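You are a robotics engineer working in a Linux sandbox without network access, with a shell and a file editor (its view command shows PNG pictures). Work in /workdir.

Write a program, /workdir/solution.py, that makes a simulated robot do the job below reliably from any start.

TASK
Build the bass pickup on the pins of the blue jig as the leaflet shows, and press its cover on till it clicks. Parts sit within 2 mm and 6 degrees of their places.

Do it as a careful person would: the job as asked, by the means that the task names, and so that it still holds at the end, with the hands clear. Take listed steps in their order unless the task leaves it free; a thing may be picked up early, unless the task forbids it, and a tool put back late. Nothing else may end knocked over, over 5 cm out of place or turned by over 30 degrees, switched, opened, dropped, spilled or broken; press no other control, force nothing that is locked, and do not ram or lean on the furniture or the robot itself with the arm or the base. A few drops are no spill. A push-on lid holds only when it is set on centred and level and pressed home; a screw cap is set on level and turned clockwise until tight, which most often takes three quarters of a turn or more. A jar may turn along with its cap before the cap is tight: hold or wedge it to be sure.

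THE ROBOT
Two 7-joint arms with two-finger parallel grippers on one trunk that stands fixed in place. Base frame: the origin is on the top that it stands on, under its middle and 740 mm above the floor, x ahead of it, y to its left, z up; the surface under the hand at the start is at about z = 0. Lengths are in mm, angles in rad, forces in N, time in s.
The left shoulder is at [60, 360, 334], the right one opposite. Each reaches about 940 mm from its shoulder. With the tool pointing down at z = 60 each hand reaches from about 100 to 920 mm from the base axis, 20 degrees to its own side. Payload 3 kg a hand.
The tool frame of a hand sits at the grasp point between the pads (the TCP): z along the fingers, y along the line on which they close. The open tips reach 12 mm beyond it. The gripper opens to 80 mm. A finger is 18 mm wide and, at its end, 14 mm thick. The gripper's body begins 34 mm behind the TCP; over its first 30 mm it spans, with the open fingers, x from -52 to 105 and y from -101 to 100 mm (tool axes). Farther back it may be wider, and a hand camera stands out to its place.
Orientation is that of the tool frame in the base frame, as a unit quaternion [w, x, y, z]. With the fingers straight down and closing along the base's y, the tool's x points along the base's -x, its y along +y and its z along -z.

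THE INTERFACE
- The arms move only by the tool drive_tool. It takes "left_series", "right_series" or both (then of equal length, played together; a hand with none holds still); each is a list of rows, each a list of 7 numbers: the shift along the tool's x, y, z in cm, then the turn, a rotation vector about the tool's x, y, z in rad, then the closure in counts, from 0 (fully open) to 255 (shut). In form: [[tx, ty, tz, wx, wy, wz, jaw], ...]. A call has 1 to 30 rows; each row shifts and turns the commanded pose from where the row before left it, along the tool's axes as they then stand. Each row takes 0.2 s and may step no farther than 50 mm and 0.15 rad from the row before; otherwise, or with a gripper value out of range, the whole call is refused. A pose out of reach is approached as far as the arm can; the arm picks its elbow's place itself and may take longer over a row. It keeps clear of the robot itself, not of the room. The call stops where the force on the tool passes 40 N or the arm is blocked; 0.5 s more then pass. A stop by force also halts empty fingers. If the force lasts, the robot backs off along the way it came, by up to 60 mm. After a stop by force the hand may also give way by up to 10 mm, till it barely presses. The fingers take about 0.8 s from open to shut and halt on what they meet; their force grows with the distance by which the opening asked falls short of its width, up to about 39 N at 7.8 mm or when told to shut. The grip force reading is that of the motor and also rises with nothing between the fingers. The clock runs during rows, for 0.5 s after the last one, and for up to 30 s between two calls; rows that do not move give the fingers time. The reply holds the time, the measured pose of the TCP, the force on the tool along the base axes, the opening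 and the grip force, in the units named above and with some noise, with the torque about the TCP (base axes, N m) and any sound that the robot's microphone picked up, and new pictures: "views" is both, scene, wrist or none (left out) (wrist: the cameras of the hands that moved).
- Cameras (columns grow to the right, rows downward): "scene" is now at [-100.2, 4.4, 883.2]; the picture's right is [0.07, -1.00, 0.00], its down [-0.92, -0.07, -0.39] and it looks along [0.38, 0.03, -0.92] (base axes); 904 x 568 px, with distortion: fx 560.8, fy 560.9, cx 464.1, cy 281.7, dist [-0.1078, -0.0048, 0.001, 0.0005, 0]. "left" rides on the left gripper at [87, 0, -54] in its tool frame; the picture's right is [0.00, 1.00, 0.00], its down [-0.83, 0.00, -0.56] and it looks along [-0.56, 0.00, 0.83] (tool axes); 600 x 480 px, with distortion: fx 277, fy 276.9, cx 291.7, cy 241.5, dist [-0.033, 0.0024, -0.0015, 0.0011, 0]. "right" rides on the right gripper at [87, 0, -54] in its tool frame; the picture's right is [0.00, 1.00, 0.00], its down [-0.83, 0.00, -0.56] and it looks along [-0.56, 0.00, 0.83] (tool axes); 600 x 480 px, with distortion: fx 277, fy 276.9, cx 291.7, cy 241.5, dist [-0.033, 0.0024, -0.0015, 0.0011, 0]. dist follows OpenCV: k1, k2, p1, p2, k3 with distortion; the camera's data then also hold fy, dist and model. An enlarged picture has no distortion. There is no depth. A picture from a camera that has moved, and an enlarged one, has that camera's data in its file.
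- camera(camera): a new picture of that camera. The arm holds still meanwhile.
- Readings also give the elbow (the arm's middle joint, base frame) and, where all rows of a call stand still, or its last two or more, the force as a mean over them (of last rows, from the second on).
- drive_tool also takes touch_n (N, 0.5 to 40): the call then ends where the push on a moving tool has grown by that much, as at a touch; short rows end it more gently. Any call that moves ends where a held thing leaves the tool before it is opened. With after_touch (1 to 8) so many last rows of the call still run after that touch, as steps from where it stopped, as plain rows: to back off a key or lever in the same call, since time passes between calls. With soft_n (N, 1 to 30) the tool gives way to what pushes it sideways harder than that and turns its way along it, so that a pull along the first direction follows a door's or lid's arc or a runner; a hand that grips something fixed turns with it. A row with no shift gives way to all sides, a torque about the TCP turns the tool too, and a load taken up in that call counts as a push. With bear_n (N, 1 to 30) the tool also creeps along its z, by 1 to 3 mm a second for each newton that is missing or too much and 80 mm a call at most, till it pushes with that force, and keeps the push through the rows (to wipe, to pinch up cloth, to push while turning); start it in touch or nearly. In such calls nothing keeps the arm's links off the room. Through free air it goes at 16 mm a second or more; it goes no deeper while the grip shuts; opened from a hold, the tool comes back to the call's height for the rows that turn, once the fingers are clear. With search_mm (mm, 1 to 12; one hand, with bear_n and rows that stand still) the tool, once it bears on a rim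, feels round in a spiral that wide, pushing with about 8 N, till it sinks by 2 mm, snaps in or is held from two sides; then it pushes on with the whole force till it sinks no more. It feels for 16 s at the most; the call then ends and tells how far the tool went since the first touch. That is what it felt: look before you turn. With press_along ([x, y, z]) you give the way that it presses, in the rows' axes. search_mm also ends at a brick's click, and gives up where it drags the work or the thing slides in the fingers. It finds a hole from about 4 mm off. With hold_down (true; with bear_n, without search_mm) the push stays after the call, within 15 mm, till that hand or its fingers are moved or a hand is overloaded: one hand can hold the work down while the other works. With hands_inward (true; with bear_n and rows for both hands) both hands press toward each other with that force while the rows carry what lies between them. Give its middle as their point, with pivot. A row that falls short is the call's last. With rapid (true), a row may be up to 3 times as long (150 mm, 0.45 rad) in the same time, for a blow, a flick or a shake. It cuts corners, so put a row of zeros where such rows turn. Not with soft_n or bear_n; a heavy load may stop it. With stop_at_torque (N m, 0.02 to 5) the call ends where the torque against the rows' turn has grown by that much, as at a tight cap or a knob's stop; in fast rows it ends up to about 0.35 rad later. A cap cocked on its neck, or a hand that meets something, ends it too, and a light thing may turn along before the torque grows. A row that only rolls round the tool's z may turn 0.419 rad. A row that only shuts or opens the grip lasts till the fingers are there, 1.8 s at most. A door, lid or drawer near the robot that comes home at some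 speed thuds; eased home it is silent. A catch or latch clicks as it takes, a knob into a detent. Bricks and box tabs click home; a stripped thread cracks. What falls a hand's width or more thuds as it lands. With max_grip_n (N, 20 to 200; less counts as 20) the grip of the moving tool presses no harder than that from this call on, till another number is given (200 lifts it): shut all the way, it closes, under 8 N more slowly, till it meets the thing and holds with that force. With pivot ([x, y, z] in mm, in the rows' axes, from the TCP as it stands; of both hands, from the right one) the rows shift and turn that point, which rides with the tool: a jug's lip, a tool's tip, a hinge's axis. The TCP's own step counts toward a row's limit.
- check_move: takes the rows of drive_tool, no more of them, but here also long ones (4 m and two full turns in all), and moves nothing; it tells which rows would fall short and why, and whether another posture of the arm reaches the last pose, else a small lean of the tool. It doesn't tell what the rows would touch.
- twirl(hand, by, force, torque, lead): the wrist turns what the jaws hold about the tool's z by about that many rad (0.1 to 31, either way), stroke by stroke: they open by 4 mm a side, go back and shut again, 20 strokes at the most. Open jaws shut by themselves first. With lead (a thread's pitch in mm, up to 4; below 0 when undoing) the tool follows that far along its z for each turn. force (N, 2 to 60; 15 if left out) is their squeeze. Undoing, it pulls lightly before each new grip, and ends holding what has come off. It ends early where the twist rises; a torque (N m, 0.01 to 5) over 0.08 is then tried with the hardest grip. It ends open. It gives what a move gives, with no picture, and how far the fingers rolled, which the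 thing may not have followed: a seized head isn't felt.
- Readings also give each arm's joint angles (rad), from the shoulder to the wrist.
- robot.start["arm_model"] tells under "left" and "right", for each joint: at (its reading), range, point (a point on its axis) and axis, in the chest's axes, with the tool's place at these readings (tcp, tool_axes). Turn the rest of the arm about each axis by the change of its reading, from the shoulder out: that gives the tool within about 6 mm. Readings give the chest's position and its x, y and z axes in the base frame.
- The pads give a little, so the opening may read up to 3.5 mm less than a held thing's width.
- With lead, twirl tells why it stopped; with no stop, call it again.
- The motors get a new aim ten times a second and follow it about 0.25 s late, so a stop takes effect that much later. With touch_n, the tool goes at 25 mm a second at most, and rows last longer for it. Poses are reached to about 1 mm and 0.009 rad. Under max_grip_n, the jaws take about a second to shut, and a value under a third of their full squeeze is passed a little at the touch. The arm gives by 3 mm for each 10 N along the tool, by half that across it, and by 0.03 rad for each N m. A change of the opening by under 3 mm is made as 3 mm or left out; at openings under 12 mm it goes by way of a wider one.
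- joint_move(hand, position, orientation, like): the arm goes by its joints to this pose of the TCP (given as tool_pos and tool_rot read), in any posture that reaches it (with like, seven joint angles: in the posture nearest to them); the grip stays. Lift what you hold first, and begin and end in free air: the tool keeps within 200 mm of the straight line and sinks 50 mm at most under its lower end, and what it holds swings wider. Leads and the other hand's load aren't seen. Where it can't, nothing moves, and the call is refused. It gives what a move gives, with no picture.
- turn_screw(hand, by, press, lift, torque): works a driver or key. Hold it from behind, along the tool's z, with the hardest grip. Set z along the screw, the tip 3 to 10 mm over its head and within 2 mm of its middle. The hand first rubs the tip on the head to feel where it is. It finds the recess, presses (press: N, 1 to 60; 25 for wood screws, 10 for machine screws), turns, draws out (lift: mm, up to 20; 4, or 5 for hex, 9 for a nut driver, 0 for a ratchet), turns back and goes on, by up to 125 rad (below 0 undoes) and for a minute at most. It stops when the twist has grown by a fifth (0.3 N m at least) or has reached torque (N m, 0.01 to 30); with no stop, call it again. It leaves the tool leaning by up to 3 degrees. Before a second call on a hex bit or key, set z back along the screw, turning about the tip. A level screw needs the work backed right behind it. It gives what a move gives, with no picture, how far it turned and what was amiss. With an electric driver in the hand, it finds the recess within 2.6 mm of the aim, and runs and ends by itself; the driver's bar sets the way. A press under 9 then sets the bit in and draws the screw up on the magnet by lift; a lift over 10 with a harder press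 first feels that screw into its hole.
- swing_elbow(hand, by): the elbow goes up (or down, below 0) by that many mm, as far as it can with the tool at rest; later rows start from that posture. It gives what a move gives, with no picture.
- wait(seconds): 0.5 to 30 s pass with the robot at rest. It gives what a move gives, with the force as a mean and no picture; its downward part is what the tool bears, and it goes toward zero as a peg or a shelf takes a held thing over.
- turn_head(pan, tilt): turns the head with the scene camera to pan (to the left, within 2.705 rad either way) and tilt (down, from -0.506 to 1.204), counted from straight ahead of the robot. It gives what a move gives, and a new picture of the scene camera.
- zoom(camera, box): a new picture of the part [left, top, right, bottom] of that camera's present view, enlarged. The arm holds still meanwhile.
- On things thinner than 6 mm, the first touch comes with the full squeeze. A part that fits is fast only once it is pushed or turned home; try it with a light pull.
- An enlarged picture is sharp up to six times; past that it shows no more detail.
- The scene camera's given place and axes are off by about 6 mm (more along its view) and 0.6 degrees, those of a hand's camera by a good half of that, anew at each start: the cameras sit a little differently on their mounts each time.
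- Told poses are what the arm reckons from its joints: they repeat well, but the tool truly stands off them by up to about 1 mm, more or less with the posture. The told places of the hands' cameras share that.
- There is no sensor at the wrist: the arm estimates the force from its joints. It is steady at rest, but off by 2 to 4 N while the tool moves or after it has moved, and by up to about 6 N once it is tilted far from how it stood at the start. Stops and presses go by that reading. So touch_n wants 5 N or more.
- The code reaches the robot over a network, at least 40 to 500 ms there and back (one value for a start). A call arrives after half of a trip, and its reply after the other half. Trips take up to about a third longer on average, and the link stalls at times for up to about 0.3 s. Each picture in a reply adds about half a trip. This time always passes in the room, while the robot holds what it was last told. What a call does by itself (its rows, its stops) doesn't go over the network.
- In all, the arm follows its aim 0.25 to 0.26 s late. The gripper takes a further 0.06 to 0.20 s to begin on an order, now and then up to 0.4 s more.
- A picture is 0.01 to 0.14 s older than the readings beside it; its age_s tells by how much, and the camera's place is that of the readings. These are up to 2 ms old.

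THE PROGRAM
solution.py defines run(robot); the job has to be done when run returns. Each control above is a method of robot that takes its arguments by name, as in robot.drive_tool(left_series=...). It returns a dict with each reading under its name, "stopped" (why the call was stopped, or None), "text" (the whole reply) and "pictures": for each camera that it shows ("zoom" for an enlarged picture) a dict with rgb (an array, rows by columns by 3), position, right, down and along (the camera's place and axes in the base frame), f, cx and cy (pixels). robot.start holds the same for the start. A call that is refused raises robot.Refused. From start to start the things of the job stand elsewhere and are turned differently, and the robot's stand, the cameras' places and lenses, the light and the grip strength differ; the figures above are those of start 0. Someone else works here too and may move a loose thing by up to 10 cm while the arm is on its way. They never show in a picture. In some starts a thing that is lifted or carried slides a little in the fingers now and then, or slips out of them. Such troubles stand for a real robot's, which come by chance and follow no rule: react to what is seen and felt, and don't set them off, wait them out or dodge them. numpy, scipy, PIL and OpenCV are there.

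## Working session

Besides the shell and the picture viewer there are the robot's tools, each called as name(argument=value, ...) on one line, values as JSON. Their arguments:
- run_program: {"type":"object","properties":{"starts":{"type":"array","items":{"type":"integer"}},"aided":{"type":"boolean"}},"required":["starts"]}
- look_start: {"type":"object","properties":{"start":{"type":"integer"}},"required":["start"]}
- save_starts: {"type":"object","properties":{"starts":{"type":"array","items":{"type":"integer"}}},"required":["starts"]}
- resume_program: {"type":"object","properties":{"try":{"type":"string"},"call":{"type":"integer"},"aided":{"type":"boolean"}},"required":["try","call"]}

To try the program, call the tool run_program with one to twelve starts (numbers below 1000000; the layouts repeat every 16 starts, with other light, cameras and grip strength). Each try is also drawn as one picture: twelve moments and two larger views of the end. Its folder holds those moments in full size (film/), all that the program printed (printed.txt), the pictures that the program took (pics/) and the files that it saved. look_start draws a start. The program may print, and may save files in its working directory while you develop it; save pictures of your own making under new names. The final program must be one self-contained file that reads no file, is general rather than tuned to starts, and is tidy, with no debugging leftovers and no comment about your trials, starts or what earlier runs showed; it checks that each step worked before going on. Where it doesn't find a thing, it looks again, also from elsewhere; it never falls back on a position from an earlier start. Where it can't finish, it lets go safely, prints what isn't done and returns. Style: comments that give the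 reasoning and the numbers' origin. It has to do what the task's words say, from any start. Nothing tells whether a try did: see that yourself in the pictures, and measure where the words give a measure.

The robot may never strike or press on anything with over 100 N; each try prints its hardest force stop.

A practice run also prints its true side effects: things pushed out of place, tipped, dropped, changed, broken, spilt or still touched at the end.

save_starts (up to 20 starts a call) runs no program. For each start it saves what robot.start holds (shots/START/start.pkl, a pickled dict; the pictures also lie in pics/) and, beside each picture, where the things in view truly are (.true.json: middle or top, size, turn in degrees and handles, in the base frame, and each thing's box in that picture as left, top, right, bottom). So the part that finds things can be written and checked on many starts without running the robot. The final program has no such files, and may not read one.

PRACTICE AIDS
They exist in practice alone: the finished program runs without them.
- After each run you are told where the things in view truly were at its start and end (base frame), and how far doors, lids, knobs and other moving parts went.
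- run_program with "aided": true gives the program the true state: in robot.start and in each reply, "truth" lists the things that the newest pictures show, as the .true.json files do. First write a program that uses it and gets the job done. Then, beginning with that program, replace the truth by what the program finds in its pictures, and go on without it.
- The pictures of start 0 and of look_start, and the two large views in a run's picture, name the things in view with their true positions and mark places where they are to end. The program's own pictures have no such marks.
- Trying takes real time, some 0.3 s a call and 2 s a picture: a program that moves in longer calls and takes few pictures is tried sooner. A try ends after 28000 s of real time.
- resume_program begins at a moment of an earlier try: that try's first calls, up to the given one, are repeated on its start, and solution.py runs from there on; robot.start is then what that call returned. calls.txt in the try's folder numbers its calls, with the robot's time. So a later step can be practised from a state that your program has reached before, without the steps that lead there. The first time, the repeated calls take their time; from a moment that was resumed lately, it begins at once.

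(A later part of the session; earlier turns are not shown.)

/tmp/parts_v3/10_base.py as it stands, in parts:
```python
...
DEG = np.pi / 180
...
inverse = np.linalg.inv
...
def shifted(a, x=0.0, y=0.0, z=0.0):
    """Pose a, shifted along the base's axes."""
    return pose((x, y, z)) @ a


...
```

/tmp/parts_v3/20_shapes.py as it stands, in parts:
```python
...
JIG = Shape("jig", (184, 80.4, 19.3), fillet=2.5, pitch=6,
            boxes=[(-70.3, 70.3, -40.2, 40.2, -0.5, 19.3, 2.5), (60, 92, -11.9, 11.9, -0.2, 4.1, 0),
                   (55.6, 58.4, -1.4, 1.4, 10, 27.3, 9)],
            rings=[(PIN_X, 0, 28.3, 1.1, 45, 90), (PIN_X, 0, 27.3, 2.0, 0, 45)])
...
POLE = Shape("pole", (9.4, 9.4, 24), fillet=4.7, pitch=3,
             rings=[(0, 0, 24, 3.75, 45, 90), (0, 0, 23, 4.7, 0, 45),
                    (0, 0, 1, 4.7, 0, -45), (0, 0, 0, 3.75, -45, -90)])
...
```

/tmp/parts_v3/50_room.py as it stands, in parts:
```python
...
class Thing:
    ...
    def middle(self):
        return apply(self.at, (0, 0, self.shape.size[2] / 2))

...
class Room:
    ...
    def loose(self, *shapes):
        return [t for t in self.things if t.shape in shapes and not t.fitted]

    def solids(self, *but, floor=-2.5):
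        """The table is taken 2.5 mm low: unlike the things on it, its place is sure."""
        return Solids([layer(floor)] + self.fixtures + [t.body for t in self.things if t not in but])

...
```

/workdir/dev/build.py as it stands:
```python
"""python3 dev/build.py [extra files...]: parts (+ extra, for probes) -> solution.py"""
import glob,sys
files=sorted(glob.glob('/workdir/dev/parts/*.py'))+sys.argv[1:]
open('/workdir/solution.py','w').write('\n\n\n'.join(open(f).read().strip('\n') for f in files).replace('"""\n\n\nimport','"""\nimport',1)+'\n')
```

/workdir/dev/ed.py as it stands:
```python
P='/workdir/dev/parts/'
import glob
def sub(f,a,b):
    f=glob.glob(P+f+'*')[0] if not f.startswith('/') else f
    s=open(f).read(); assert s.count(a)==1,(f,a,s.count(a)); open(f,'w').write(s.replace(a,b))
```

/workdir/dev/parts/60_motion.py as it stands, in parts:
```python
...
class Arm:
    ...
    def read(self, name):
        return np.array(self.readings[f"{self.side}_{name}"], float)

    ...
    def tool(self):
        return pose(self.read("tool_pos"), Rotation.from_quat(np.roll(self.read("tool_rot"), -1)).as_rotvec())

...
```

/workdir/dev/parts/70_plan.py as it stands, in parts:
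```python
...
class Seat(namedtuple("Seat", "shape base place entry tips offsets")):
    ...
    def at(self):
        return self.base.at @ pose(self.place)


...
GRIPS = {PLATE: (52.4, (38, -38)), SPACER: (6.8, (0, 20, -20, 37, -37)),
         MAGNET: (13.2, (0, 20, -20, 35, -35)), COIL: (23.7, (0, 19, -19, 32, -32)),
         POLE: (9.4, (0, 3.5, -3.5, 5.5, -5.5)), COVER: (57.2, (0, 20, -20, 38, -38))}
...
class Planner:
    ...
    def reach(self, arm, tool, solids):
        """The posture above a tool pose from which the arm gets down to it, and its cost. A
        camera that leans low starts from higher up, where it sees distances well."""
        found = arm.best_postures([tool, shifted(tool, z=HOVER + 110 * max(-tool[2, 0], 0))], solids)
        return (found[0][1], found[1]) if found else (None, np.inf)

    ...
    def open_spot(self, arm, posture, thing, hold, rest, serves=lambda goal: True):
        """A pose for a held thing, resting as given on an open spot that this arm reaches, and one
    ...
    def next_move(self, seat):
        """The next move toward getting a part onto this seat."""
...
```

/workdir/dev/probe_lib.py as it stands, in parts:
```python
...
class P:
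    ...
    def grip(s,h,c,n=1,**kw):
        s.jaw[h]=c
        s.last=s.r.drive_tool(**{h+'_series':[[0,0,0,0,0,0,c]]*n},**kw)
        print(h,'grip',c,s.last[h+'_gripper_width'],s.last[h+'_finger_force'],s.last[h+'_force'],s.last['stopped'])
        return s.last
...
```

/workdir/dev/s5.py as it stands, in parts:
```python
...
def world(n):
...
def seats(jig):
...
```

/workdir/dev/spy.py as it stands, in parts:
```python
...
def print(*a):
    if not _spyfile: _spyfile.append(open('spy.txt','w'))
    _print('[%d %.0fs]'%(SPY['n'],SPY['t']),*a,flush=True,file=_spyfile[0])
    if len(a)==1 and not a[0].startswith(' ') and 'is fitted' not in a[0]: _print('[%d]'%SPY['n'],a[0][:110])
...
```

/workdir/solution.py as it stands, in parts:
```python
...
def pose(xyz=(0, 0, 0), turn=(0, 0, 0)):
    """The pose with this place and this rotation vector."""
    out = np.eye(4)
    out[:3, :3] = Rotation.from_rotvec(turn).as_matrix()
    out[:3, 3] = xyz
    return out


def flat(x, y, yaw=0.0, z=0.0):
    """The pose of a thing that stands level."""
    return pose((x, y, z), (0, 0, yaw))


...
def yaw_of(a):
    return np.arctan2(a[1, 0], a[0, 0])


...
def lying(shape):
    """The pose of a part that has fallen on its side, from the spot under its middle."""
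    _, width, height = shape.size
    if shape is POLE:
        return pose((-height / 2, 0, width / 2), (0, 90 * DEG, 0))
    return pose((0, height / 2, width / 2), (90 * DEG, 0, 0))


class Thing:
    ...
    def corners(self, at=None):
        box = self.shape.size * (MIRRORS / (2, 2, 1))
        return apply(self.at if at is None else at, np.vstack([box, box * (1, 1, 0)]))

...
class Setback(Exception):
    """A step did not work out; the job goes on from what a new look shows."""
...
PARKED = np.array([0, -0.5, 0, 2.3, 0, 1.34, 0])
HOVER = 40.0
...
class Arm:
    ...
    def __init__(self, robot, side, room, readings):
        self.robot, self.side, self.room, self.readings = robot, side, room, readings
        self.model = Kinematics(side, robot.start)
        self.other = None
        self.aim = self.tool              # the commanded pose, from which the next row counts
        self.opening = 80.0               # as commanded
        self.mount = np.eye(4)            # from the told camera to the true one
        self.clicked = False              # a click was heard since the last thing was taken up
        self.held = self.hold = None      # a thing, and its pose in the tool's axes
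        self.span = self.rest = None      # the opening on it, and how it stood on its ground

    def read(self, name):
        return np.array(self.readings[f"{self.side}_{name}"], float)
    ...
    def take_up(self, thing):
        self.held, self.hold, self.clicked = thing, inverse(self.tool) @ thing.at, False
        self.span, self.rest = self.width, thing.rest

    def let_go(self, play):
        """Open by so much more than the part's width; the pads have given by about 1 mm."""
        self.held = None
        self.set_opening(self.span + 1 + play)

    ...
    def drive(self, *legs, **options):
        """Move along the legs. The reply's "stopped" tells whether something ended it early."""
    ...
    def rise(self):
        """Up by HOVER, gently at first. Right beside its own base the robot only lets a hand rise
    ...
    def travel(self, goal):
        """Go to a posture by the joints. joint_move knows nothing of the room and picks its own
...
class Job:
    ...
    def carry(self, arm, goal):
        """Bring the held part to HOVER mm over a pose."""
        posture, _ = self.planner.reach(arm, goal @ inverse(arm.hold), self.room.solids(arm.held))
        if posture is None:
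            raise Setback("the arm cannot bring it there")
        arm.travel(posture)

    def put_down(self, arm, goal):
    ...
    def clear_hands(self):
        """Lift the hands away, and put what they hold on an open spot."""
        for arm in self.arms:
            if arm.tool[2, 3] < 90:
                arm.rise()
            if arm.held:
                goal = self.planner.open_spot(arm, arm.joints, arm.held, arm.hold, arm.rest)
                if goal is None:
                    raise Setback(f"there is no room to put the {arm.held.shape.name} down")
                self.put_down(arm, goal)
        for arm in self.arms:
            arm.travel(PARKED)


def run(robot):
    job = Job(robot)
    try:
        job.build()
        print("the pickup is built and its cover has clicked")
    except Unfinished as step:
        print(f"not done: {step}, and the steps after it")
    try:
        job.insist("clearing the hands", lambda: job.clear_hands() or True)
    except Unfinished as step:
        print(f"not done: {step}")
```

run_program(starts=[232,233,234,235,236,237,238,239,240,241,242,243], aided=false)

```text
start 232: the program ran to its end; ended at 619 s after 357 calls; force stops 0; side effects: bp pole1 is still touched; picture: runs/062_start232/film.png
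truly, at the start (base frame, mm): brass baseplate middle [218.0, 100.0, 7.0], turned -136.0 degrees; ceramic bar magnet middle [98.0, -159.0, 4.0], turned 92.0 degrees; maple spacer middle [458.0, -158.0, 4.0], turned -73.0 degrees; wound coil middle [329.0, 85.0, 7.0], turned -81.0 degrees; maple spacer middle [459.0, -272.0, 4.0], turned -75.0 degrees; wound coil middle [398.0, 33.0, 7.0], turned -98.0 degrees; steel pole piece middle [275.0, -118.0, 12.0], turned -78.0 degrees; steel pole piece middle [123.0, -105.0, 5.0], turned 115.0 degrees; steel pole piece middle [343.0, -232.0, 12.0], turned 35.0 degrees; steel pole piece middle [222.0, -121.0, 12.0], turned 49.0 degrees; steel pole piece middle [408.0, -173.0, 12.0], turned 4.0 degrees; steel pole piece middle [339.0, -346.0, 12.0], turned -91.0 degrees; steel pole piece middle [294.0, -157.0, 12.0], turned 107.0 degrees; steel pole piece middle [185.0, -152.0, 12.0], turned -165.0 degrees; cream pickup cover middle [474.0, 37.0, 12.0], turned -96.0 degrees; ukulele neck leaflet middle [627.0, 348.0, 133.0], turned -90.0 degrees
truly, at the end (base frame, mm): maple spacer middle [361.0, -107.0, 26.0], turned -90.0 degrees; steel pole piece middle [123.0, -105.0, 85.0], turned 115.0 degrees; steel pole piece middle [339.0, -346.0, 12.0], turned -91.0 degrees; cream pickup cover middle [474.0, 37.0, 12.0], turned -96.0 degrees; pole block middle [252.0, -292.0, 7.0], turned -90.0 degrees; ukulele neck leaflet middle [627.0, 348.0, 133.0], turned -90.0 degrees
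coil is fitted
the coil is fitted
the pole is fitted
the pole is fitted
the pole is fitted
the pole is fitted
the pole is fitted
the pole is fitted
fitting the pole: the arm cannot bring it there
fitting the pole: there is no room to put the pole down
fitting the pole: there is no room to put the pole down
fitting the pole: there is no room to put the pole down
fitting the pole: there is no room to put the pole down
fitting the pole: there is no room to put the pole down
fitting the pole: there is no room to put the pole down
fitting the pole: there is no room to put the pole down
fitting the pole: there is no room to put the pole down
fitting the pole: there is no room to put the pole down
fitting the pole: there is no room to put the pole down
fitting the pole: there is no room to put the pole down
fitting the pole: there is no room to put the pole down
fitting the pole: there is no room to put the pole down
fitting the pole: there is no room to put the pole down
fitting the pole: there is no room to put the pole down
fitting the pole: there is no room to put the pole down
fitting the pole: there is no room to put the pole down
fitting the pole: there is no room to put the pole down
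fitting the pole: there is no room to put the pole down
not done: fitting the pole, and the steps after it
clearing the hands: there is no room to put the pole down
clearing the hands: there is no room to put the pole down
clearing the hands: there is no room to put the pole down
clearing the hands: there is no room to put the pole down
clearing the hands: there is no room to put the pole down
clearing the hands: there is no room to put the pole down
clearing the hands: there is no room to put the pole down
clearing the hands: there is no room to put the pole down
clearing the hands: there is no room to put the pole down
clearing the hands: there is no room to put the pole down
clearing the hands: there is no room to put the pole down
clearing the hands: there is no room to put the pole down
clearing the hands: there is no room to put the pole down
clearing the hands: there is no room to put the pole down
clearing the hands: there is no room to put the pole down
clearing the hands: there is no room to put the pole down
clearing the hands: there is no room to put the pole down
clearing the hands: there is no room to put the pole down
clearing the hands: there is no room to put the pole down
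clearing the hands: there is no room to put the pole down
not done: clearing the hands

start 233: the program ran to its end; ended at 813 s after 455 calls; force stops 0; side effects: none; picture: runs/062_start233/film.png
truly, at the start (base frame, mm): brass baseplate middle [208.0, 207.0, 7.0], turned -9.0 degrees; ceramic bar magnet middle [307.0, -307.0, 4.0], turned -164.0 degrees; maple spacer middle [494.0, -172.0, 4.0], turned -73.0 degrees; wound coil middle [461.0, 79.0, 7.0], turned -15.0 degrees; maple spacer middle [419.0, -166.0, 4.0], turned -75.0 degrees; wound coil middle [230.0, -50.0, 7.0], turned -172.0 degrees; steel pole piece middle [218.0, -3.0, 12.0], turned 173.0 degrees; steel pole piece middle [202.0, -320.0, 12.0], turned 141.0 degrees; steel pole piece middle [392.0, -42.0, 12.0], turned 71.0 degrees; steel pole piece middle [412.0, 27.0, 12.0], turned -105.0 degrees; steel pole piece middle [357.0, -126.0, 12.0], turned -20.0 degrees; steel pole piece middle [44.0, -142.0, 12.0], turned -11.0 degrees; steel pole piece middle [365.0, -262.0, 12.0], turned -23.0 degrees; cream pickup cover middle [384.0, 216.0, 12.0], turned 139.0 degrees; ukulele neck leaflet middle [627.0, 448.0, 133.0], turned -90.0 degrees; bass pickup leaflet middle [633.0, -50.0, 133.0], turned -92.0 degrees
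truly, at the end (base frame, mm): brass baseplate middle [340.0, -7.0, 27.0], turned -90.0 degrees; wound coil middle [328.0, -8.0, 37.0], turned 90.0 degrees; wound coil middle [353.0, -8.0, 37.0], turned -90.0 degrees; steel pole piece middle [328.0, -36.0, 37.0], turned -100.0 degrees; steel pole piece middle [329.0, 21.0, 37.0], turned -107.0 degrees; steel pole piece middle [353.0, -18.0, 37.0], turned -19.0 degrees; steel pole piece middle [353.0, 2.0, 37.0], turned 165.0 degrees; steel pole piece middle [353.0, 20.0, 37.0], turned -87.0 degrees; steel pole piece middle [353.0, -36.0, 37.0], turned 40.0 degrees; steel pole piece middle [328.0, 2.0, 37.0], turned -154.0 degrees; steel pole piece middle [328.0, -17.0, 37.0], turned -69.0 degrees; cream pickup cover middle [340.0, -7.0, 34.0], turned 90.0 degrees; ukulele neck leaflet middle [627.0, 448.0, 133.0], turned -90.0 degrees
the baseplate is fitted
the spacer is fitted
the spacer is fitted
the magnet is fitted
the coil is fitted
the coil is fitted
the pole is fitted
the pole is fitted
the pole is fitted
the pole is fitted
the pole is fitted
the pole is fitted
the pole is fitted
the pole is fitted
the cover is fitted
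the pickup is built and its cover has clicked

start 234: the program ran to its end; ended at 769 s after 526 calls; force stops 1, the hardest at 40 N; side effects: none; picture: runs/062_start234/film.png
truly, at the start (base frame, mm): brass baseplate middle [209.0, 121.0, 7.0], turned 69.0 degrees; ceramic bar magnet middle [245.0, -390.0, 4.0], turned -74.0 degrees; maple spacer middle [481.0, -177.0, 4.0], turned -71.0 degrees; wound coil middle [342.0, 181.0, 7.0], turned -83.0 degrees; maple spacer middle [409.0, -223.0, 4.0], turned -83.0 degrees; wound coil middle [443.0, 115.0, 7.0], turned 5.0 degrees; steel pole piece middle [273.0, 6.0, 12.0], turned 135.0 degrees; steel pole piece middle [187.0, -40.0, 12.0], turned -98.0 degrees; steel pole piece middle [470.0, -348.0, 12.0], turned -169.0 degrees; steel pole piece middle [311.0, -264.0, 12.0], turned -111.0 degrees; steel pole piece middle [262.0, -89.0, 12.0], turned 7.0 degrees; steel pole piece middle [115.0, -50.0, 12.0], turned -118.0 degrees; steel pole piece middle [149.0, -258.0, 12.0], turned 121.0 degrees; steel pole piece middle [310.0, -208.0, 12.0], turned 178.0 degrees; cream pickup cover middle [435.0, -74.0, 12.0], turned -6.0 degrees; bass pickup leaflet middle [633.0, -6.0, 133.0], turned -92.0 degrees
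truly, at the end (base frame, mm): brass baseplate middle [340.0, -7.0, 27.0], turned -90.0 degrees; maple spacer middle [319.0, -7.0, 26.0], turned -90.0 degrees; wound coil middle [327.0, -7.0, 37.0], turned -89.0 degrees; wound coil middle [352.0, -7.0, 37.0], turned -90.0 degrees; steel pole piece middle [352.0, -35.0, 37.0], turned -157.0 degrees; steel pole piece middle [353.0, 3.0, 37.0], turned -121.0 degrees; steel pole piece middle [327.0, 21.0, 37.0], turned -76.0 degrees; steel pole piece middle [327.0, -17.0, 37.0], turned -108.0 degrees; steel pole piece middle [352.0, -17.0, 37.0], turned 29.0 degrees; steel pole piece middle [328.0, -35.0, 37.0], turned -49.0 degrees; steel pole piece middle [327.0, 3.0, 37.0], turned 178.0 degrees; steel pole piece middle [353.0, 21.0, 37.0], turned -114.0 degrees; cream pickup cover middle [340.0, -7.0, 34.0], turned 90.0 degrees; ukulele neck leaflet middle [627.0, 448.0, 133.0], turned -90.0 degrees
fitting the baseplate: the baseplate is not where it was seen
the baseplate is fitted
the spacer is fitted
the spacer is fitted
the magnet is fitted
the coil is fitted
the coil is fitted
the pole is fitted
the pole is fitted
the pole is fitted
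the pole is fitted
the pole is fitted
the pole is fitted
the pole is fitted
the pole is fitted
the cover is fitted
the pickup is built and its cover has clicked

start 235: the program ran to its end; ended at 668 s after 427 calls; force stops 0; side effects: none; picture: runs/062_start235/film.png
truly, at the start (base frame, mm): brass baseplate middle [178.0, 94.0, 7.0], turned -20.0 degrees; ceramic bar magnet middle [71.0, -124.0, 4.0], turned -174.0 degrees; maple spacer middle [351.0, -139.0, 4.0], turned -90.0 degrees; wound coil middle [287.0, 255.0, 7.0], turned -110.0 degrees; maple spacer middle [325.0, -130.0, 4.0], turned -90.0 degrees; wound coil middle [358.0, 238.0, 7.0], turned -88.0 degrees; steel pole piece middle [264.0, -207.0, 12.0], turned 80.0 degrees; steel pole piece middle [227.0, -51.0, 12.0], turned -91.0 degrees; steel pole piece middle [298.0, -154.0, 12.0], turned 160.0 degrees; steel pole piece middle [324.0, -34.0, 12.0], turned 116.0 degrees; steel pole piece middle [374.0, 125.0, 12.0], turned 48.0 degrees; steel pole piece middle [391.0, -202.0, 12.0], turned -19.0 degrees; steel pole piece middle [170.0, -12.0, 12.0], turned -86.0 degrees; steel pole piece middle [192.0, 20.0, 12.0], turned 162.0 degrees; cream pickup cover middle [403.0, -12.0, 12.0], turned 94.0 degrees; ukulele neck leaflet middle [577.0, 498.0, 133.0], turned -90.0 degrees
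truly, at the end (base frame, mm): brass baseplate middle [291.0, 43.0, 27.0], turned -90.0 degrees; wound coil middle [278.0, 43.0, 37.0], turned 90.0 degrees; wound coil middle [303.0, 42.0, 37.0], turned -89.0 degrees; steel pole piece middle [278.0, 52.0, 37.0], turned 146.0 degrees; steel pole piece middle [303.0, 71.0, 37.0], turned -70.0 degrees; steel pole piece middle [278.0, 33.0, 37.0], turned -133.0 degrees; steel pole piece middle [303.0, 14.0, 37.0], turned 115.0 degrees; steel pole piece middle [303.0, 33.0, 37.0], turned 114.0 degrees; steel pole piece middle [278.0, 71.0, 37.0], turned 44.0 degrees; steel pole piece middle [278.0, 14.0, 37.0], turned 22.0 degrees; steel pole piece middle [303.0, 52.0, 37.0], turned -108.0 degrees; cream pickup cover middle [291.0, 43.0, 34.0], turned 90.0 degrees; ukulele neck leaflet middle [577.0, 498.0, 133.0], turned -90.0 degrees
the baseplate is fitted
the spacer is fitted
the spacer is fitted
the magnet is fitted
the coil is fitted
the coil is fitted
the pole is fitted
the pole is fitted
the pole is fitted
the pole is fitted
the pole is fitted
the pole is fitted
the pole is fitted
the pole is fitted
the cover is fitted
the pickup is built and its cover has clicked

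start 236: the program ran to its end; ended at 1131 s after 627 calls; force stops 0; side effects: none; picture: runs/062_start236/film.png
truly, at the start (base frame, mm): brass baseplate middle [221.0, -189.0, 7.0], turned 3.0 degrees; ceramic bar magnet middle [402.0, -206.0, 4.0], turned 84.0 degrees; maple spacer middle [346.0, -447.0, 4.0], turned -72.0 degrees; wound coil middle [318.0, -79.0, 7.0], turned -75.0 degrees; maple spacer middle [416.0, -462.0, 4.0], turned -101.0 degrees; wound coil middle [255.0, -278.0, 7.0], turned 43.0 degrees; steel pole piece middle [455.0, -326.0, 12.0], turned 6.0 degrees; steel pole piece middle [386.0, -394.0, 12.0], turned 114.0 degrees; steel pole piece middle [223.0, -353.0, 12.0], turned -46.0 degrees; steel pole piece middle [426.0, -169.0, 5.0], turned -96.0 degrees; steel pole piece middle [334.0, -515.0, 12.0], turned -111.0 degrees; steel pole piece middle [231.0, -625.0, 12.0], turned -163.0 degrees; cream pickup cover middle [423.0, -69.0, 12.0], turned 132.0 degrees; pole block middle [252.0, -493.0, 7.0], turned -90.0 degrees; ukulele neck leaflet middle [627.0, 148.0, 133.0], turned -90.0 degrees; bass pickup leaflet middle [633.0, -361.0, 133.0], turned -89.0 degrees
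truly, at the end (base frame, mm): brass baseplate middle [340.0, -308.0, 27.0], turned 90.0 degrees; wound coil middle [328.0, -308.0, 37.0], turned -91.0 degrees; wound coil middle [352.0, -309.0, 37.0], turned 89.0 degrees; steel pole piece middle [328.0, -318.0, 37.0], turned -131.0 degrees; steel pole piece middle [352.0, -337.0, 37.0], turned -16.0 degrees; steel pole piece middle [328.0, -299.0, 37.0], turned -131.0 degrees; steel pole piece middle [328.0, -337.0, 37.0], turned -147.0 degrees; steel pole piece middle [328.0, -280.0, 37.0], turned -166.0 degrees; steel pole piece middle [353.0, -299.0, 37.0], turned -87.0 degrees; steel pole piece middle [353.0, -280.0, 37.0], turned -162.0 degrees; steel pole piece middle [352.0, -318.0, 37.0], turned 162.0 degrees; cream pickup cover middle [340.0, -308.0, 34.0], turned -91.0 degrees; bass pickup leaflet middle [633.0, -361.0, 133.0], turned -89.0 degrees; wax tin middle [490.0, 443.0, 20.0], turned -90.0 degrees; lemon oil middle [575.0, 437.0, 38.0], turned -90.0 degrees; ukulele neck leaflet middle [627.0, 148.0, 133.0], turned -90.0 degrees
the baseplate is fitted
the spacer is fitted
the spacer is fitted
the magnet is fitted
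the coil is fitted
the coil is fitted
the pole is fitted
the pole is fitted
the pole is fitted
the pole is fitted
the pole is fitted
the pole is fitted
the pole is fitted
the pole is fitted
the cover is fitted
the pickup is built and its cover has clicked

start 237: the program ran to its end; ended at 687 s after 502 calls; force stops 0; side effects: none; picture: runs/062_start237/film.png
truly, at the start (base frame, mm): brass baseplate middle [342.0, 125.0, 7.0], turned 0.0 degrees; ceramic bar magnet middle [55.0, -94.0, 4.0], turned -76.0 degrees; maple spacer middle [359.0, -296.0, 4.0], turned -79.0 degrees; wound coil middle [416.0, -12.0, 7.0], turned -112.0 degrees; maple spacer middle [320.0, -304.0, 4.0], turned -98.0 degrees; wound coil middle [415.0, -149.0, 7.0], turned -44.0 degrees; steel pole piece middle [133.0, -99.0, 12.0], turned -128.0 degrees; steel pole piece middle [40.0, -114.0, 5.0], turned 105.0 degrees; steel pole piece middle [206.0, -139.0, 12.0], turned 5.0 degrees; steel pole piece middle [194.0, -66.0, 12.0], turned -159.0 degrees; steel pole piece middle [239.0, -173.0, 12.0], turned 0.0 degrees; steel pole piece middle [294.0, -339.0, 5.0], turned 86.0 degrees; steel pole piece middle [348.0, -129.0, 12.0], turned -96.0 degrees; steel pole piece middle [254.0, -275.0, 12.0], turned -113.0 degrees; cream pickup cover middle [176.0, 82.0, 12.0], turned -165.0 degrees; bass pickup leaflet middle [584.0, -110.0, 133.0], turned -92.0 degrees
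truly, at the end (base frame, mm): brass baseplate middle [290.0, -107.0, 27.0], turned 90.0 degrees; wound coil middle [277.0, -107.0, 37.0], turned -90.0 degrees; wound coil middle [302.0, -108.0, 37.0], turned -90.0 degrees; steel pole piece middle [278.0, -136.0, 37.0], turned -16.0 degrees; steel pole piece middle [277.0, -79.0, 37.0], turned -92.0 degrees; steel pole piece middle [302.0, -98.0, 37.0], turned -63.0 degrees; steel pole piece middle [302.0, -79.0, 37.0], turned -70.0 degrees; steel pole piece middle [302.0, -117.0, 37.0], turned -90.0 degrees; steel pole piece middle [277.0, -98.0, 37.0], turned -43.0 degrees; steel pole piece middle [302.0, -136.0, 37.0], turned 174.0 degrees; steel pole piece middle [277.0, -117.0, 37.0], turned -20.0 degrees; cream pickup cover middle [290.0, -107.0, 34.0], turned -90.0 degrees; ukulele neck leaflet middle [577.0, 348.0, 133.0], turned -90.0 degrees; bass pickup leaflet middle [584.0, -110.0, 133.0], turned -92.0 degrees
the baseplate is fitted
the spacer is fitted
the spacer is fitted
the magnet is fitted
the coil is fitted
the coil is fitted
the pole is fitted
the pole is fitted
the pole is fitted
the pole is fitted
the pole is fitted
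the pole is fitted
the pole is fitted
the pole is fitted
fitting the cover: the fingers closed to 0.0 mm, which is not the cover
the cover is fitted
the pickup is built and its cover has clicked

start 238: the program ran to its end; ended at 601 s after 404 calls; force stops 0; side effects: none; picture: runs/062_start238/film.png
truly, at the start (base frame, mm): brass baseplate middle [215.0, 154.0, 7.0], turned 29.0 degrees; ceramic bar magnet middle [130.0, -179.0, 4.0], turned -67.0 degrees; maple spacer middle [367.0, -225.0, 4.0], turned -103.0 degrees; wound coil middle [337.0, 187.0, 7.0], turned -109.0 degrees; maple spacer middle [438.0, -194.0, 4.0], turned -107.0 degrees; wound coil middle [228.0, -10.0, 7.0], turned 74.0 degrees; steel pole piece middle [86.0, -112.0, 12.0], turned -3.0 degrees; steel pole piece middle [499.0, -83.0, 12.0], turned 36.0 degrees; steel pole piece middle [410.0, -57.0, 12.0], turned 105.0 degrees; steel pole piece middle [416.0, -288.0, 12.0], turned 134.0 degrees; steel pole piece middle [469.0, -83.0, 12.0], turned -140.0 degrees; steel pole piece middle [486.0, -182.0, 12.0], turned 109.0 degrees; steel pole piece middle [186.0, -193.0, 12.0], turned -81.0 degrees; steel pole piece middle [314.0, -190.0, 12.0], turned 23.0 degrees; cream pickup cover middle [438.0, 205.0, 12.0], turned -116.0 degrees; bass pickup leaflet middle [627.0, -7.0, 133.0], turned -90.0 degrees
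truly, at the end (base frame, mm): brass baseplate middle [341.0, -8.0, 27.0], turned 90.0 degrees; wound coil middle [328.0, -8.0, 37.0], turned -90.0 degrees; maple spacer middle [361.0, -8.0, 26.0], turned -90.0 degrees; wound coil middle [352.0, -7.0, 37.0], turned 89.0 degrees; steel pole piece middle [328.0, 2.0, 37.0], turned 132.0 degrees; steel pole piece middle [352.0, 3.0, 37.0], turned 130.0 degrees; steel pole piece middle [352.0, -36.0, 37.0], turned -164.0 degrees; steel pole piece middle [328.0, 21.0, 37.0], turned -163.0 degrees; steel pole piece middle [352.0, -17.0, 37.0], turned 169.0 degrees; steel pole piece middle [328.0, -18.0, 37.0], turned 46.0 degrees; steel pole piece middle [328.0, -37.0, 37.0], turned -14.0 degrees; steel pole piece middle [353.0, 22.0, 37.0], turned 20.0 degrees; cream pickup cover middle [341.0, -8.0, 34.0], turned -90.0 degrees; ukulele neck leaflet middle [627.0, 448.0, 133.0], turned -90.0 degrees
the baseplate is fitted
the spacer is fitted
the spacer is fitted
the magnet is fitted
the coil is fitted
the coil is fitted
the pole is fitted
the pole is fitted
the pole is fitted
the pole is fitted
the pole is fitted
the pole is fitted
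the pole is fitted
the pole is fitted
the cover is fitted
the pickup is built and its cover has clicked

start 239: the program ran to its end; ended at 617 s after 427 calls; force stops 0; side effects: none; picture: runs/062_start239/film.png
truly, at the start (base frame, mm): brass baseplate middle [221.0, 49.0, 7.0], turned -5.0 degrees; ceramic bar magnet middle [134.0, -96.0, 4.0], turned 127.0 degrees; maple spacer middle [387.0, -182.0, 4.0], turned -83.0 degrees; wound coil middle [334.0, 229.0, 7.0], turned -73.0 degrees; maple spacer middle [473.0, -43.0, 4.0], turned -86.0 degrees; wound coil middle [439.0, 100.0, 7.0], turned -84.0 degrees; steel pole piece middle [399.0, 30.0, 12.0], turned 75.0 degrees; steel pole piece middle [268.0, 144.0, 12.0], turned -13.0 degrees; steel pole piece middle [333.0, -259.0, 12.0], turned 140.0 degrees; steel pole piece middle [131.0, 16.0, 12.0], turned 8.0 degrees; steel pole piece middle [267.0, -298.0, 12.0], turned -154.0 degrees; steel pole piece middle [225.0, -248.0, 12.0], turned 15.0 degrees; steel pole piece middle [389.0, -2.0, 12.0], turned -164.0 degrees; steel pole piece middle [350.0, -116.0, 12.0], turned 105.0 degrees; cream pickup cover middle [448.0, 259.0, 12.0], turned -7.0 degrees; bass pickup leaflet middle [635.0, 35.0, 133.0], turned -90.0 degrees
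truly, at the end (base frame, mm): brass baseplate middle [340.0, 42.0, 27.0], turned -90.0 degrees; wound coil middle [328.0, 42.0, 37.0], turned -89.0 degrees; maple spacer middle [319.0, 42.0, 26.0], turned -90.0 degrees; wound coil middle [352.0, 43.0, 37.0], turned -90.0 degrees; steel pole piece middle [353.0, 14.0, 37.0], turned 166.0 degrees; steel pole piece middle [352.0, 52.0, 37.0], turned 55.0 degrees; steel pole piece middle [328.0, 32.0, 37.0], turned 119.0 degrees; steel pole piece middle [328.0, 13.0, 37.0], turned -79.0 degrees; steel pole piece middle [327.0, 70.0, 37.0], turned -65.0 degrees; steel pole piece middle [328.0, 51.0, 37.0], turned 106.0 degrees; steel pole piece middle [353.0, 33.0, 37.0], turned 106.0 degrees; steel pole piece middle [352.0, 71.0, 37.0], turned -165.0 degrees; cream pickup cover middle [340.0, 42.0, 34.0], turned -89.0 degrees; ukulele neck leaflet middle [627.0, 498.0, 133.0], turned -90.0 degrees
the baseplate is fitted
the spacer is fitted
the spacer is fitted
the magnet is fitted
the coil is fitted
the coil is fitted
the pole is fitted
the pole is fitted
the pole is fitted
the pole is fitted
the pole is fitted
the pole is fitted
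the pole is fitted
the pole is fitted
the cover is fitted
the pickup is built and its cover has clicked

start 240: the program ran to its end; ended at 684 s after 481 calls; force stops 0; side effects: none; picture: runs/062_start240/film.png
truly, at the start (base frame, mm): brass baseplate middle [264.0, 72.0, 7.0], turned 60.0 degrees; ceramic bar magnet middle [493.0, -178.0, 4.0], turned -86.0 degrees; maple spacer middle [318.0, -162.0, 4.0], turned -101.0 degrees; wound coil middle [197.0, -49.0, 7.0], turned 169.0 degrees; maple spacer middle [438.0, -168.0, 4.0], turned -89.0 degrees; wound coil middle [317.0, 223.0, 7.0], turned -108.0 degrees; steel pole piece middle [236.0, -90.0, 12.0], turned 108.0 degrees; steel pole piece middle [416.0, -55.0, 12.0], turned 31.0 degrees; steel pole piece middle [78.0, -246.0, 12.0], turned -119.0 degrees; steel pole piece middle [432.0, -101.0, 12.0], turned -77.0 degrees; steel pole piece middle [103.0, -172.0, 12.0], turned 13.0 degrees; steel pole piece middle [354.0, -158.0, 12.0], turned -111.0 degrees; steel pole piece middle [294.0, -34.0, 12.0], turned 142.0 degrees; steel pole piece middle [427.0, -274.0, 12.0], turned -46.0 degrees; cream pickup cover middle [430.0, 185.0, 12.0], turned -66.0 degrees; bass pickup leaflet middle [623.0, -24.0, 133.0], turned -88.0 degrees
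truly, at the end (base frame, mm): brass baseplate middle [340.0, -8.0, 27.0], turned 90.0 degrees; ceramic bar magnet middle [340.0, -8.0, 26.0], turned -90.0 degrees; wound coil middle [353.0, -7.0, 37.0], turned 90.0 degrees; maple spacer middle [319.0, -7.0, 26.0], turned -90.0 degrees; wound coil middle [328.0, -8.0, 37.0], turned -90.0 degrees; steel pole piece middle [353.0, 21.0, 37.0], turned 132.0 degrees; steel pole piece middle [353.0, -17.0, 37.0], turned -41.0 degrees; steel pole piece middle [328.0, 21.0, 37.0], turned -36.0 degrees; steel pole piece middle [353.0, 2.0, 37.0], turned -143.0 degrees; steel pole piece middle [328.0, -17.0, 37.0], turned 16.0 degrees; steel pole piece middle [328.0, -36.0, 37.0], turned -43.0 degrees; steel pole piece middle [353.0, -36.0, 37.0], turned -131.0 degrees; steel pole piece middle [328.0, 1.0, 37.0], turned -70.0 degrees; cream pickup cover middle [340.0, -7.0, 34.0], turned -90.0 degrees; ukulele neck leaflet middle [627.0, 448.0, 133.0], turned -90.0 degrees
the baseplate is fitted
the spacer is fitted
the spacer is fitted
the magnet is fitted
the coil is fitted
the coil is fitted
the pole is fitted
the pole is fitted
the pole is fitted
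the pole is fitted
the pole is fitted
the pole is fitted
the pole is fitted
fitting the pole: the fingers met something on their way down
the pole is fitted
the cover is fitted
the pickup is built and its cover has clicked

start 241: the program ran to its end; ended at 653 s after 421 calls; force stops 1, the hardest at 40 N; side effects: none; picture: runs/062_start241/film.png
truly, at the start (base frame, mm): brass baseplate middle [223.0, 66.0, 7.0], turned -1.0 degrees; ceramic bar magnet middle [445.0, 38.0, 4.0], turned -166.0 degrees; maple spacer middle [510.0, -105.0, 4.0], turned -88.0 degrees; wound coil middle [143.0, -90.0, 7.0], turned 159.0 degrees; maple spacer middle [397.0, -213.0, 4.0], turned -80.0 degrees; wound coil middle [328.0, 192.0, 7.0], turned -107.0 degrees; steel pole piece middle [330.0, -245.0, 12.0], turned 11.0 degrees; steel pole piece middle [297.0, -336.0, 12.0], turned -115.0 degrees; steel pole piece middle [342.0, -160.0, 12.0], turned -123.0 degrees; steel pole piece middle [500.0, -282.0, 12.0], turned 53.0 degrees; steel pole piece middle [214.0, -51.0, 12.0], turned 23.0 degrees; steel pole piece middle [227.0, -90.0, 12.0], turned -49.0 degrees; steel pole piece middle [407.0, -65.0, 12.0], turned -150.0 degrees; steel pole piece middle [227.0, -302.0, 12.0], turned -37.0 degrees; cream pickup cover middle [462.0, 162.0, 12.0], turned -84.0 degrees; bass pickup leaflet middle [633.0, -38.0, 133.0], turned -89.0 degrees
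truly, at the end (base frame, mm): brass baseplate middle [340.0, -7.0, 27.0], turned -90.0 degrees; ceramic bar magnet middle [340.0, -7.0, 26.0], turned -90.0 degrees; maple spacer middle [362.0, -7.0, 26.0], turned -90.0 degrees; wound coil middle [329.0, -7.0, 37.0], turned -89.0 degrees; maple spacer middle [320.0, -7.0, 26.0], turned -90.0 degrees; wound coil middle [353.0, -8.0, 37.0], turned -90.0 degrees; steel pole piece middle [328.0, -36.0, 37.0], turned 75.0 degrees; steel pole piece middle [328.0, 22.0, 37.0], turned -70.0 degrees; steel pole piece middle [353.0, 20.0, 37.0], turned -169.0 degrees; steel pole piece middle [328.0, 3.0, 37.0], turned 134.0 degrees; steel pole piece middle [353.0, -17.0, 37.0], turned -17.0 degrees; steel pole piece middle [353.0, 2.0, 37.0], turned 40.0 degrees; steel pole piece middle [354.0, -36.0, 37.0], turned 139.0 degrees; steel pole piece middle [328.0, -16.0, 37.0], turned 12.0 degrees; cream pickup cover middle [340.0, -7.0, 34.0], turned 90.0 degrees; ukulele neck leaflet middle [627.0, 448.0, 133.0], turned -90.0 degrees
the baseplate is fitted
the spacer is fitted
the spacer is fitted
the magnet is fitted
the coil is fitted
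the coil is fitted
the pole is fitted
the pole is fitted
the pole is fitted
the pole is fitted
the pole is fitted
the pole is fitted
the pole is fitted
the pole is fitted
the cover is fitted
the pickup is built and its cover has clicked

start 242: the program ran to its end; ended at 792 s after 435 calls; force stops 0; side effects: none; picture: runs/062_start242/film.png
truly, at the start (base frame, mm): brass baseplate middle [146.0, -77.0, 7.0], turned 10.0 degrees; ceramic bar magnet middle [360.0, 67.0, 4.0], turned 49.0 degrees; maple spacer middle [285.0, -265.0, 4.0], turned -107.0 degrees; wound coil middle [240.0, 155.0, 7.0], turned 82.0 degrees; maple spacer middle [346.0, -268.0, 4.0], turned -92.0 degrees; wound coil middle [357.0, -149.0, 7.0], turned -11.0 degrees; steel pole piece middle [221.0, 53.0, 12.0], turned 110.0 degrees; steel pole piece middle [353.0, -69.0, 12.0], turned 177.0 degrees; steel pole piece middle [109.0, -176.0, 12.0], turned -151.0 degrees; steel pole piece middle [420.0, -31.0, 12.0], turned -65.0 degrees; steel pole piece middle [384.0, -27.0, 12.0], turned 145.0 degrees; steel pole piece middle [400.0, -305.0, 12.0], turned -56.0 degrees; cream pickup cover middle [158.0, 166.0, 12.0], turned -110.0 degrees; bass pickup leaflet middle [547.0, -80.0, 133.0], turned -90.0 degrees; ukulele neck leaflet middle [577.0, 398.0, 133.0], turned -90.0 degrees; pole block middle [202.0, -243.0, 7.0], turned -90.0 degrees
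truly, at the end (base frame, mm): brass baseplate middle [290.0, -57.0, 27.0], turned 90.0 degrees; wound coil middle [277.0, -57.0, 37.0], turned 90.0 degrees; wound coil middle [302.0, -57.0, 37.0], turned -90.0 degrees; steel pole piece middle [277.0, -86.0, 37.0], turned 178.0 degrees; steel pole piece middle [302.0, -86.0, 37.0], turned 87.0 degrees; steel pole piece middle [277.0, -47.0, 37.0], turned -105.0 degrees; steel pole piece middle [302.0, -29.0, 37.0], turned 74.0 degrees; steel pole piece middle [277.0, -66.0, 37.0], turned 167.0 degrees; steel pole piece middle [302.0, -48.0, 37.0], turned -160.0 degrees; steel pole piece middle [302.0, -67.0, 37.0], turned 50.0 degrees; steel pole piece middle [277.0, -28.0, 37.0], turned -129.0 degrees; cream pickup cover middle [290.0, -57.0, 34.0], turned -90.0 degrees; ukulele neck leaflet middle [577.0, 398.0, 133.0], turned -90.0 degrees
the baseplate is fitted
the spacer is fitted
the spacer is fitted
the magnet is fitted
the coil is fitted
the coil is fitted
the pole is fitted
the pole is fitted
the pole is fitted
the pole is fitted
the pole is fitted
the pole is fitted
the pole is fitted
the pole is fitted
the cover is fitted
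the pickup is built and its cover has clicked

start 243: the program ran to its end; ended at 624 s after 455 calls; force stops 0; side effects: none; picture: runs/062_start243/film.png
truly, at the start (base frame, mm): brass baseplate middle [170.0, 111.0, 7.0], turned -179.0 degrees; ceramic bar magnet middle [395.0, -127.0, 4.0], turned -154.0 degrees; maple spacer middle [282.0, -224.0, 4.0], turned -125.0 degrees; wound coil middle [286.0, 117.0, 7.0], turned -94.0 degrees; maple spacer middle [379.0, -278.0, 4.0], turned -100.0 degrees; wound coil middle [345.0, 11.0, 7.0], turned -81.0 degrees; steel pole piece middle [126.0, -32.0, 12.0], turned -95.0 degrees; steel pole piece middle [330.0, -293.0, 12.0], turned -167.0 degrees; steel pole piece middle [449.0, -270.0, 12.0], turned -132.0 degrees; steel pole piece middle [373.0, -219.0, 5.0], turned -101.0 degrees; steel pole piece middle [236.0, -95.0, 12.0], turned 93.0 degrees; steel pole piece middle [388.0, -25.0, 12.0], turned 135.0 degrees; steel pole piece middle [212.0, 29.0, 12.0], turned -126.0 degrees; steel pole piece middle [209.0, -61.0, 12.0], turned -123.0 degrees; cream pickup cover middle [394.0, 170.0, 12.0], turned 98.0 degrees; ukulele neck leaflet middle [577.0, 398.0, 133.0], turned -90.0 degrees
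truly, at the end (base frame, mm): brass baseplate middle [290.0, -57.0, 27.0], turned 90.0 degrees; wound coil middle [278.0, -58.0, 37.0], turned -90.0 degrees; wound coil middle [303.0, -58.0, 37.0], turned -90.0 degrees; steel pole piece middle [278.0, -86.0, 37.0], turned -15.0 degrees; steel pole piece middle [278.0, -48.0, 37.0], turned -122.0 degrees; steel pole piece middle [279.0, -29.0, 37.0], turned -43.0 degrees; steel pole piece middle [278.0, -67.0, 37.0], turned -104.0 degrees; steel pole piece middle [303.0, -86.0, 37.0], turned 3.0 degrees; steel pole piece middle [303.0, -67.0, 37.0], turned 45.0 degrees; steel pole piece middle [303.0, -29.0, 37.0], turned -58.0 degrees; steel pole piece middle [303.0, -48.0, 37.0], turned 147.0 degrees; cream pickup cover middle [290.0, -57.0, 34.0], turned 90.0 degrees; ukulele neck leaflet middle [577.0, 398.0, 133.0], turned -90.0 degrees
fitting the baseplate: the baseplate is not where it was seen
the baseplate is fitted
the spacer is fitted
the spacer is fitted
the magnet is fitted
the coil is fitted
the coil is fitted
the pole is fitted
the pole is fitted
the pole is fitted
the pole is fitted
the pole is fitted
the pole is fitted
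the pole is fitted
the pole is fitted
the cover is fitted
the pickup is built and its cover has clicked
```

```bash
cd /workdir; tail -14 runs/062_start232/calls.txt | tr '\n' ';'; cat > dev/s11.py <<'E'
import sys
exec(open('/workdir/dev/s8.py').read())
room,arms,P=world(24); jig=room.loose(JIG)[0]; jig.fitted=True
P.spots=np.vstack([P.spots]+[t.middle[:2] for t in room.loose(*GRIPS)])
g=seats(jig); th=None
while True:
    seat=g.send(th)
    if seat.shape is POLE: break
    th=room.loose(seat.shape)[0]; th.at=seat.at; th.fitted=True
t=min(room.loose(POLE),key=lambda t:np.hypot(*(t.middle[:2]-(123,-105))))
room.things=[x for x in room.things if x.shape is not POLE or x is t]; t.exact=True
print(t.middle,t.upright); m=P.next_move(seat); arm=m.arm
print(arm.side,'lean',np.arcsin(m.grip.tool[2,0])/DEG,'w',m.grip.width,p6(m.goal))
for d in [(0,0,0),(0,0,-.5),(0,0,-1),(0,0,1),(0,0,2),(1,0,0),(-1,0,0),(0,1,0),(0,-1,0),(1.5,1,0),(-1.5,-1,0)]:
    hold=inverse(shifted(m.grip.tool,*d))@t.at
    print(d,'reach',[P.reach(arm,m.goal@inverse(hold),room.solids(t,floor=f))[0] is not None for f in(-2.5,-5)],'back',P.reach(arm,t.at@inverse(hold),room.solids(t,floor=-5))[0] is not None,'spot',P.open_spot(arm,m.posture,t,hold,t.rest) is not None)
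E
OMP_NUM_THREADS=1 timeout 100 python3 dev/s11.py
```

```text
344 597.2 s joint_move;345 598.6 s wait;346 600.6 s joint_move;347 602.6 s joint_move;348 604.0 s wait;349 604.5 s zoom;350 606.7 s joint_move;351 608.2 s wait;352 610.1 s drive_tool;353 610.6 s check_move;354 613.3 s drive_tool;355 615.1 s drive_tool;356 617.0 s drive_tool;357 618.9 s drive_tool;[ 123.  -105.     4.7] False
right lean 50.999999999999964 w 9.4 [ 234.15  -65.84    0.4     0.      6.   -120.  ]
(0, 0, 0) reach [True, True] back True spot True
(0, 0, -0.5) reach [True, True] back True spot True
(0, 0, -1) reach [True, True] back True spot False
(0, 0, 1) reach [True, True] back True spot True
(0, 0, 2) reach [True, True] back True spot True
(1, 0, 0) reach [True, True] back True spot True
(-1, 0, 0) reach [True, True] back True spot True
(0, 1, 0) reach [True, True] back True spot True
(0, -1, 0) reach [True, True] back True spot True
(1.5, 1, 0) reach [True, True] back True spot True
(-1.5, -1, 0) reach [True, True] back True spot True
```

```bash
cd /workdir; python3 - <<'E'
exec(open('/workdir/dev/ed.py').read())
sub('60',"""        self.span = self.rest = None      # the opening on it, and how it stood on its ground
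""","""        self.span = self.rest = None      # the opening on it, and how it stood on its ground
        self.source = None                # the tool's pose at which it was taken
""")
sub('60',"self.span, self.rest = self.width, thing.rest","self.span, self.rest, self.source = self.width, thing.rest, self.aim")
sub('80','''        """Bring the held part to HOVER mm over a pose."""
        posture, _ = self.planner.reach(arm, goal @ inverse(arm.hold), self.room.solids(arm.held))
''','''        """Bring the held part to HOVER mm over a pose. The hand may sit 2 mm lower on the part than
        was planned, so it is let that much nearer to the table."""
        posture, _ = self.planner.reach(arm, goal @ inverse(arm.hold), self.room.solids(arm.held, floor=-4.5))
''')
sub('80','''        """Lift the hands away, and put what they hold on an open spot."""''','''        """Lift the hands away, and put what they hold on an open spot, or else back where it was."""''')
sub('80','''                if goal is None:
                    raise Setback(f"there is no room to put the {arm.held.shape.name} down")
                self.put_down(arm, goal)
        for arm in self.arms:
            arm.travel(PARKED)
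''','''                self.put_down(arm, arm.source @ arm.hold if goal is None else goal)
        for arm in self.arms:
            arm.travel(PARKED)

    def give_up(self):
        """Where the hands cannot be cleared, they lower what they hold till it touches, and let go."""
        for arm in self.arms:
            with contextlib.suppress(Setback, self.robot.Refused):
                if arm.held:
                    arm.drive((shifted(arm.aim, z=-arm.held.corners()[:, 2].min()), 5), touch_n=8)
                    arm.let_go(12)
                    arm.rise()
''')
sub('80','''        print(f"not done: {step}")
''','''        job.give_up()
        print(f"not done: {step}")
''')
E
python3 dev/build.py; awk 'length($0)>116' solution.py; cat >> dev/s11.py <<'E'
r=np.random.default_rng(0); bad=collections.Counter()
for k in range(25):
    t.at=flat(123+r.normal()*.7,-105+r.normal()*.7,yaw_of(t.ground)+r.normal()*.01,r.normal()*.5)@lying(POLE); m=P.next_move(seat); arm=m.arm
    for j in range(6):
        hold=inverse(m.grip.tool@pose(r.normal(size=3)*.7,r.normal(size=3)*.006))@t.at
        bad[tuple(P.reach(arm,m.goal@inverse(hold),room.solids(t,floor=f))[0] is not None for f in(-2.5,-4.5))+(P.reach(arm,m.grip.tool,room.solids(t,floor=-4.5))[0] is not None,)]+=1
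print(bad)
E
OMP_NUM_THREADS=1 timeout 100 python3 dev/s11.py | tail -1
```

```text
Counter({(True, True, True): 150})
```

```bash
cd /workdir && cp solution.py dev/final_v5.py && diff dev/final_v4.py dev/final_v5.py; wc -l solution.py
```

```text
872a873
>         self.source = None                # the tool's pose at which it was taken
908c909
<         self.span, self.rest = self.width, thing.rest
---
>         self.span, self.rest, self.source = self.width, thing.rest, self.aim
1883,1884c1884,1886
<         """Bring the held part to HOVER mm over a pose."""
<         posture, _ = self.planner.reach(arm, goal @ inverse(arm.hold), self.room.solids(arm.held))
---
>         """Bring the held part to HOVER mm over a pose. The hand may sit 2 mm lower on the part than
>         was planned, so it is let that much nearer to the table."""
>         posture, _ = self.planner.reach(arm, goal @ inverse(arm.hold), self.room.solids(arm.held, floor=-4.5))
1951c1953
<         """Lift the hands away, and put what they hold on an open spot."""
---
>         """Lift the hands away, and put what they hold on an open spot, or else back where it was."""
1957,1959c1959
<                 if goal is None:
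<                     raise Setback(f"there is no room to put the {arm.held.shape.name} down")
<                 self.put_down(arm, goal)
---
>                 self.put_down(arm, arm.source @ arm.hold if goal is None else goal)
1962a1963,1971
>     def give_up(self):
>         """Where the hands cannot be cleared, they lower what they hold till it touches, and let go."""
>         for arm in self.arms:
>             with contextlib.suppress(Setback, self.robot.Refused):
>                 if arm.held:
>                     arm.drive((shifted(arm.aim, z=-arm.held.corners()[:, 2].min()), 5), touch_n=8)
>                     arm.let_go(12)
>                     arm.rise()
> 
1973a1983
>         job.give_up()
1984 solution.py
```

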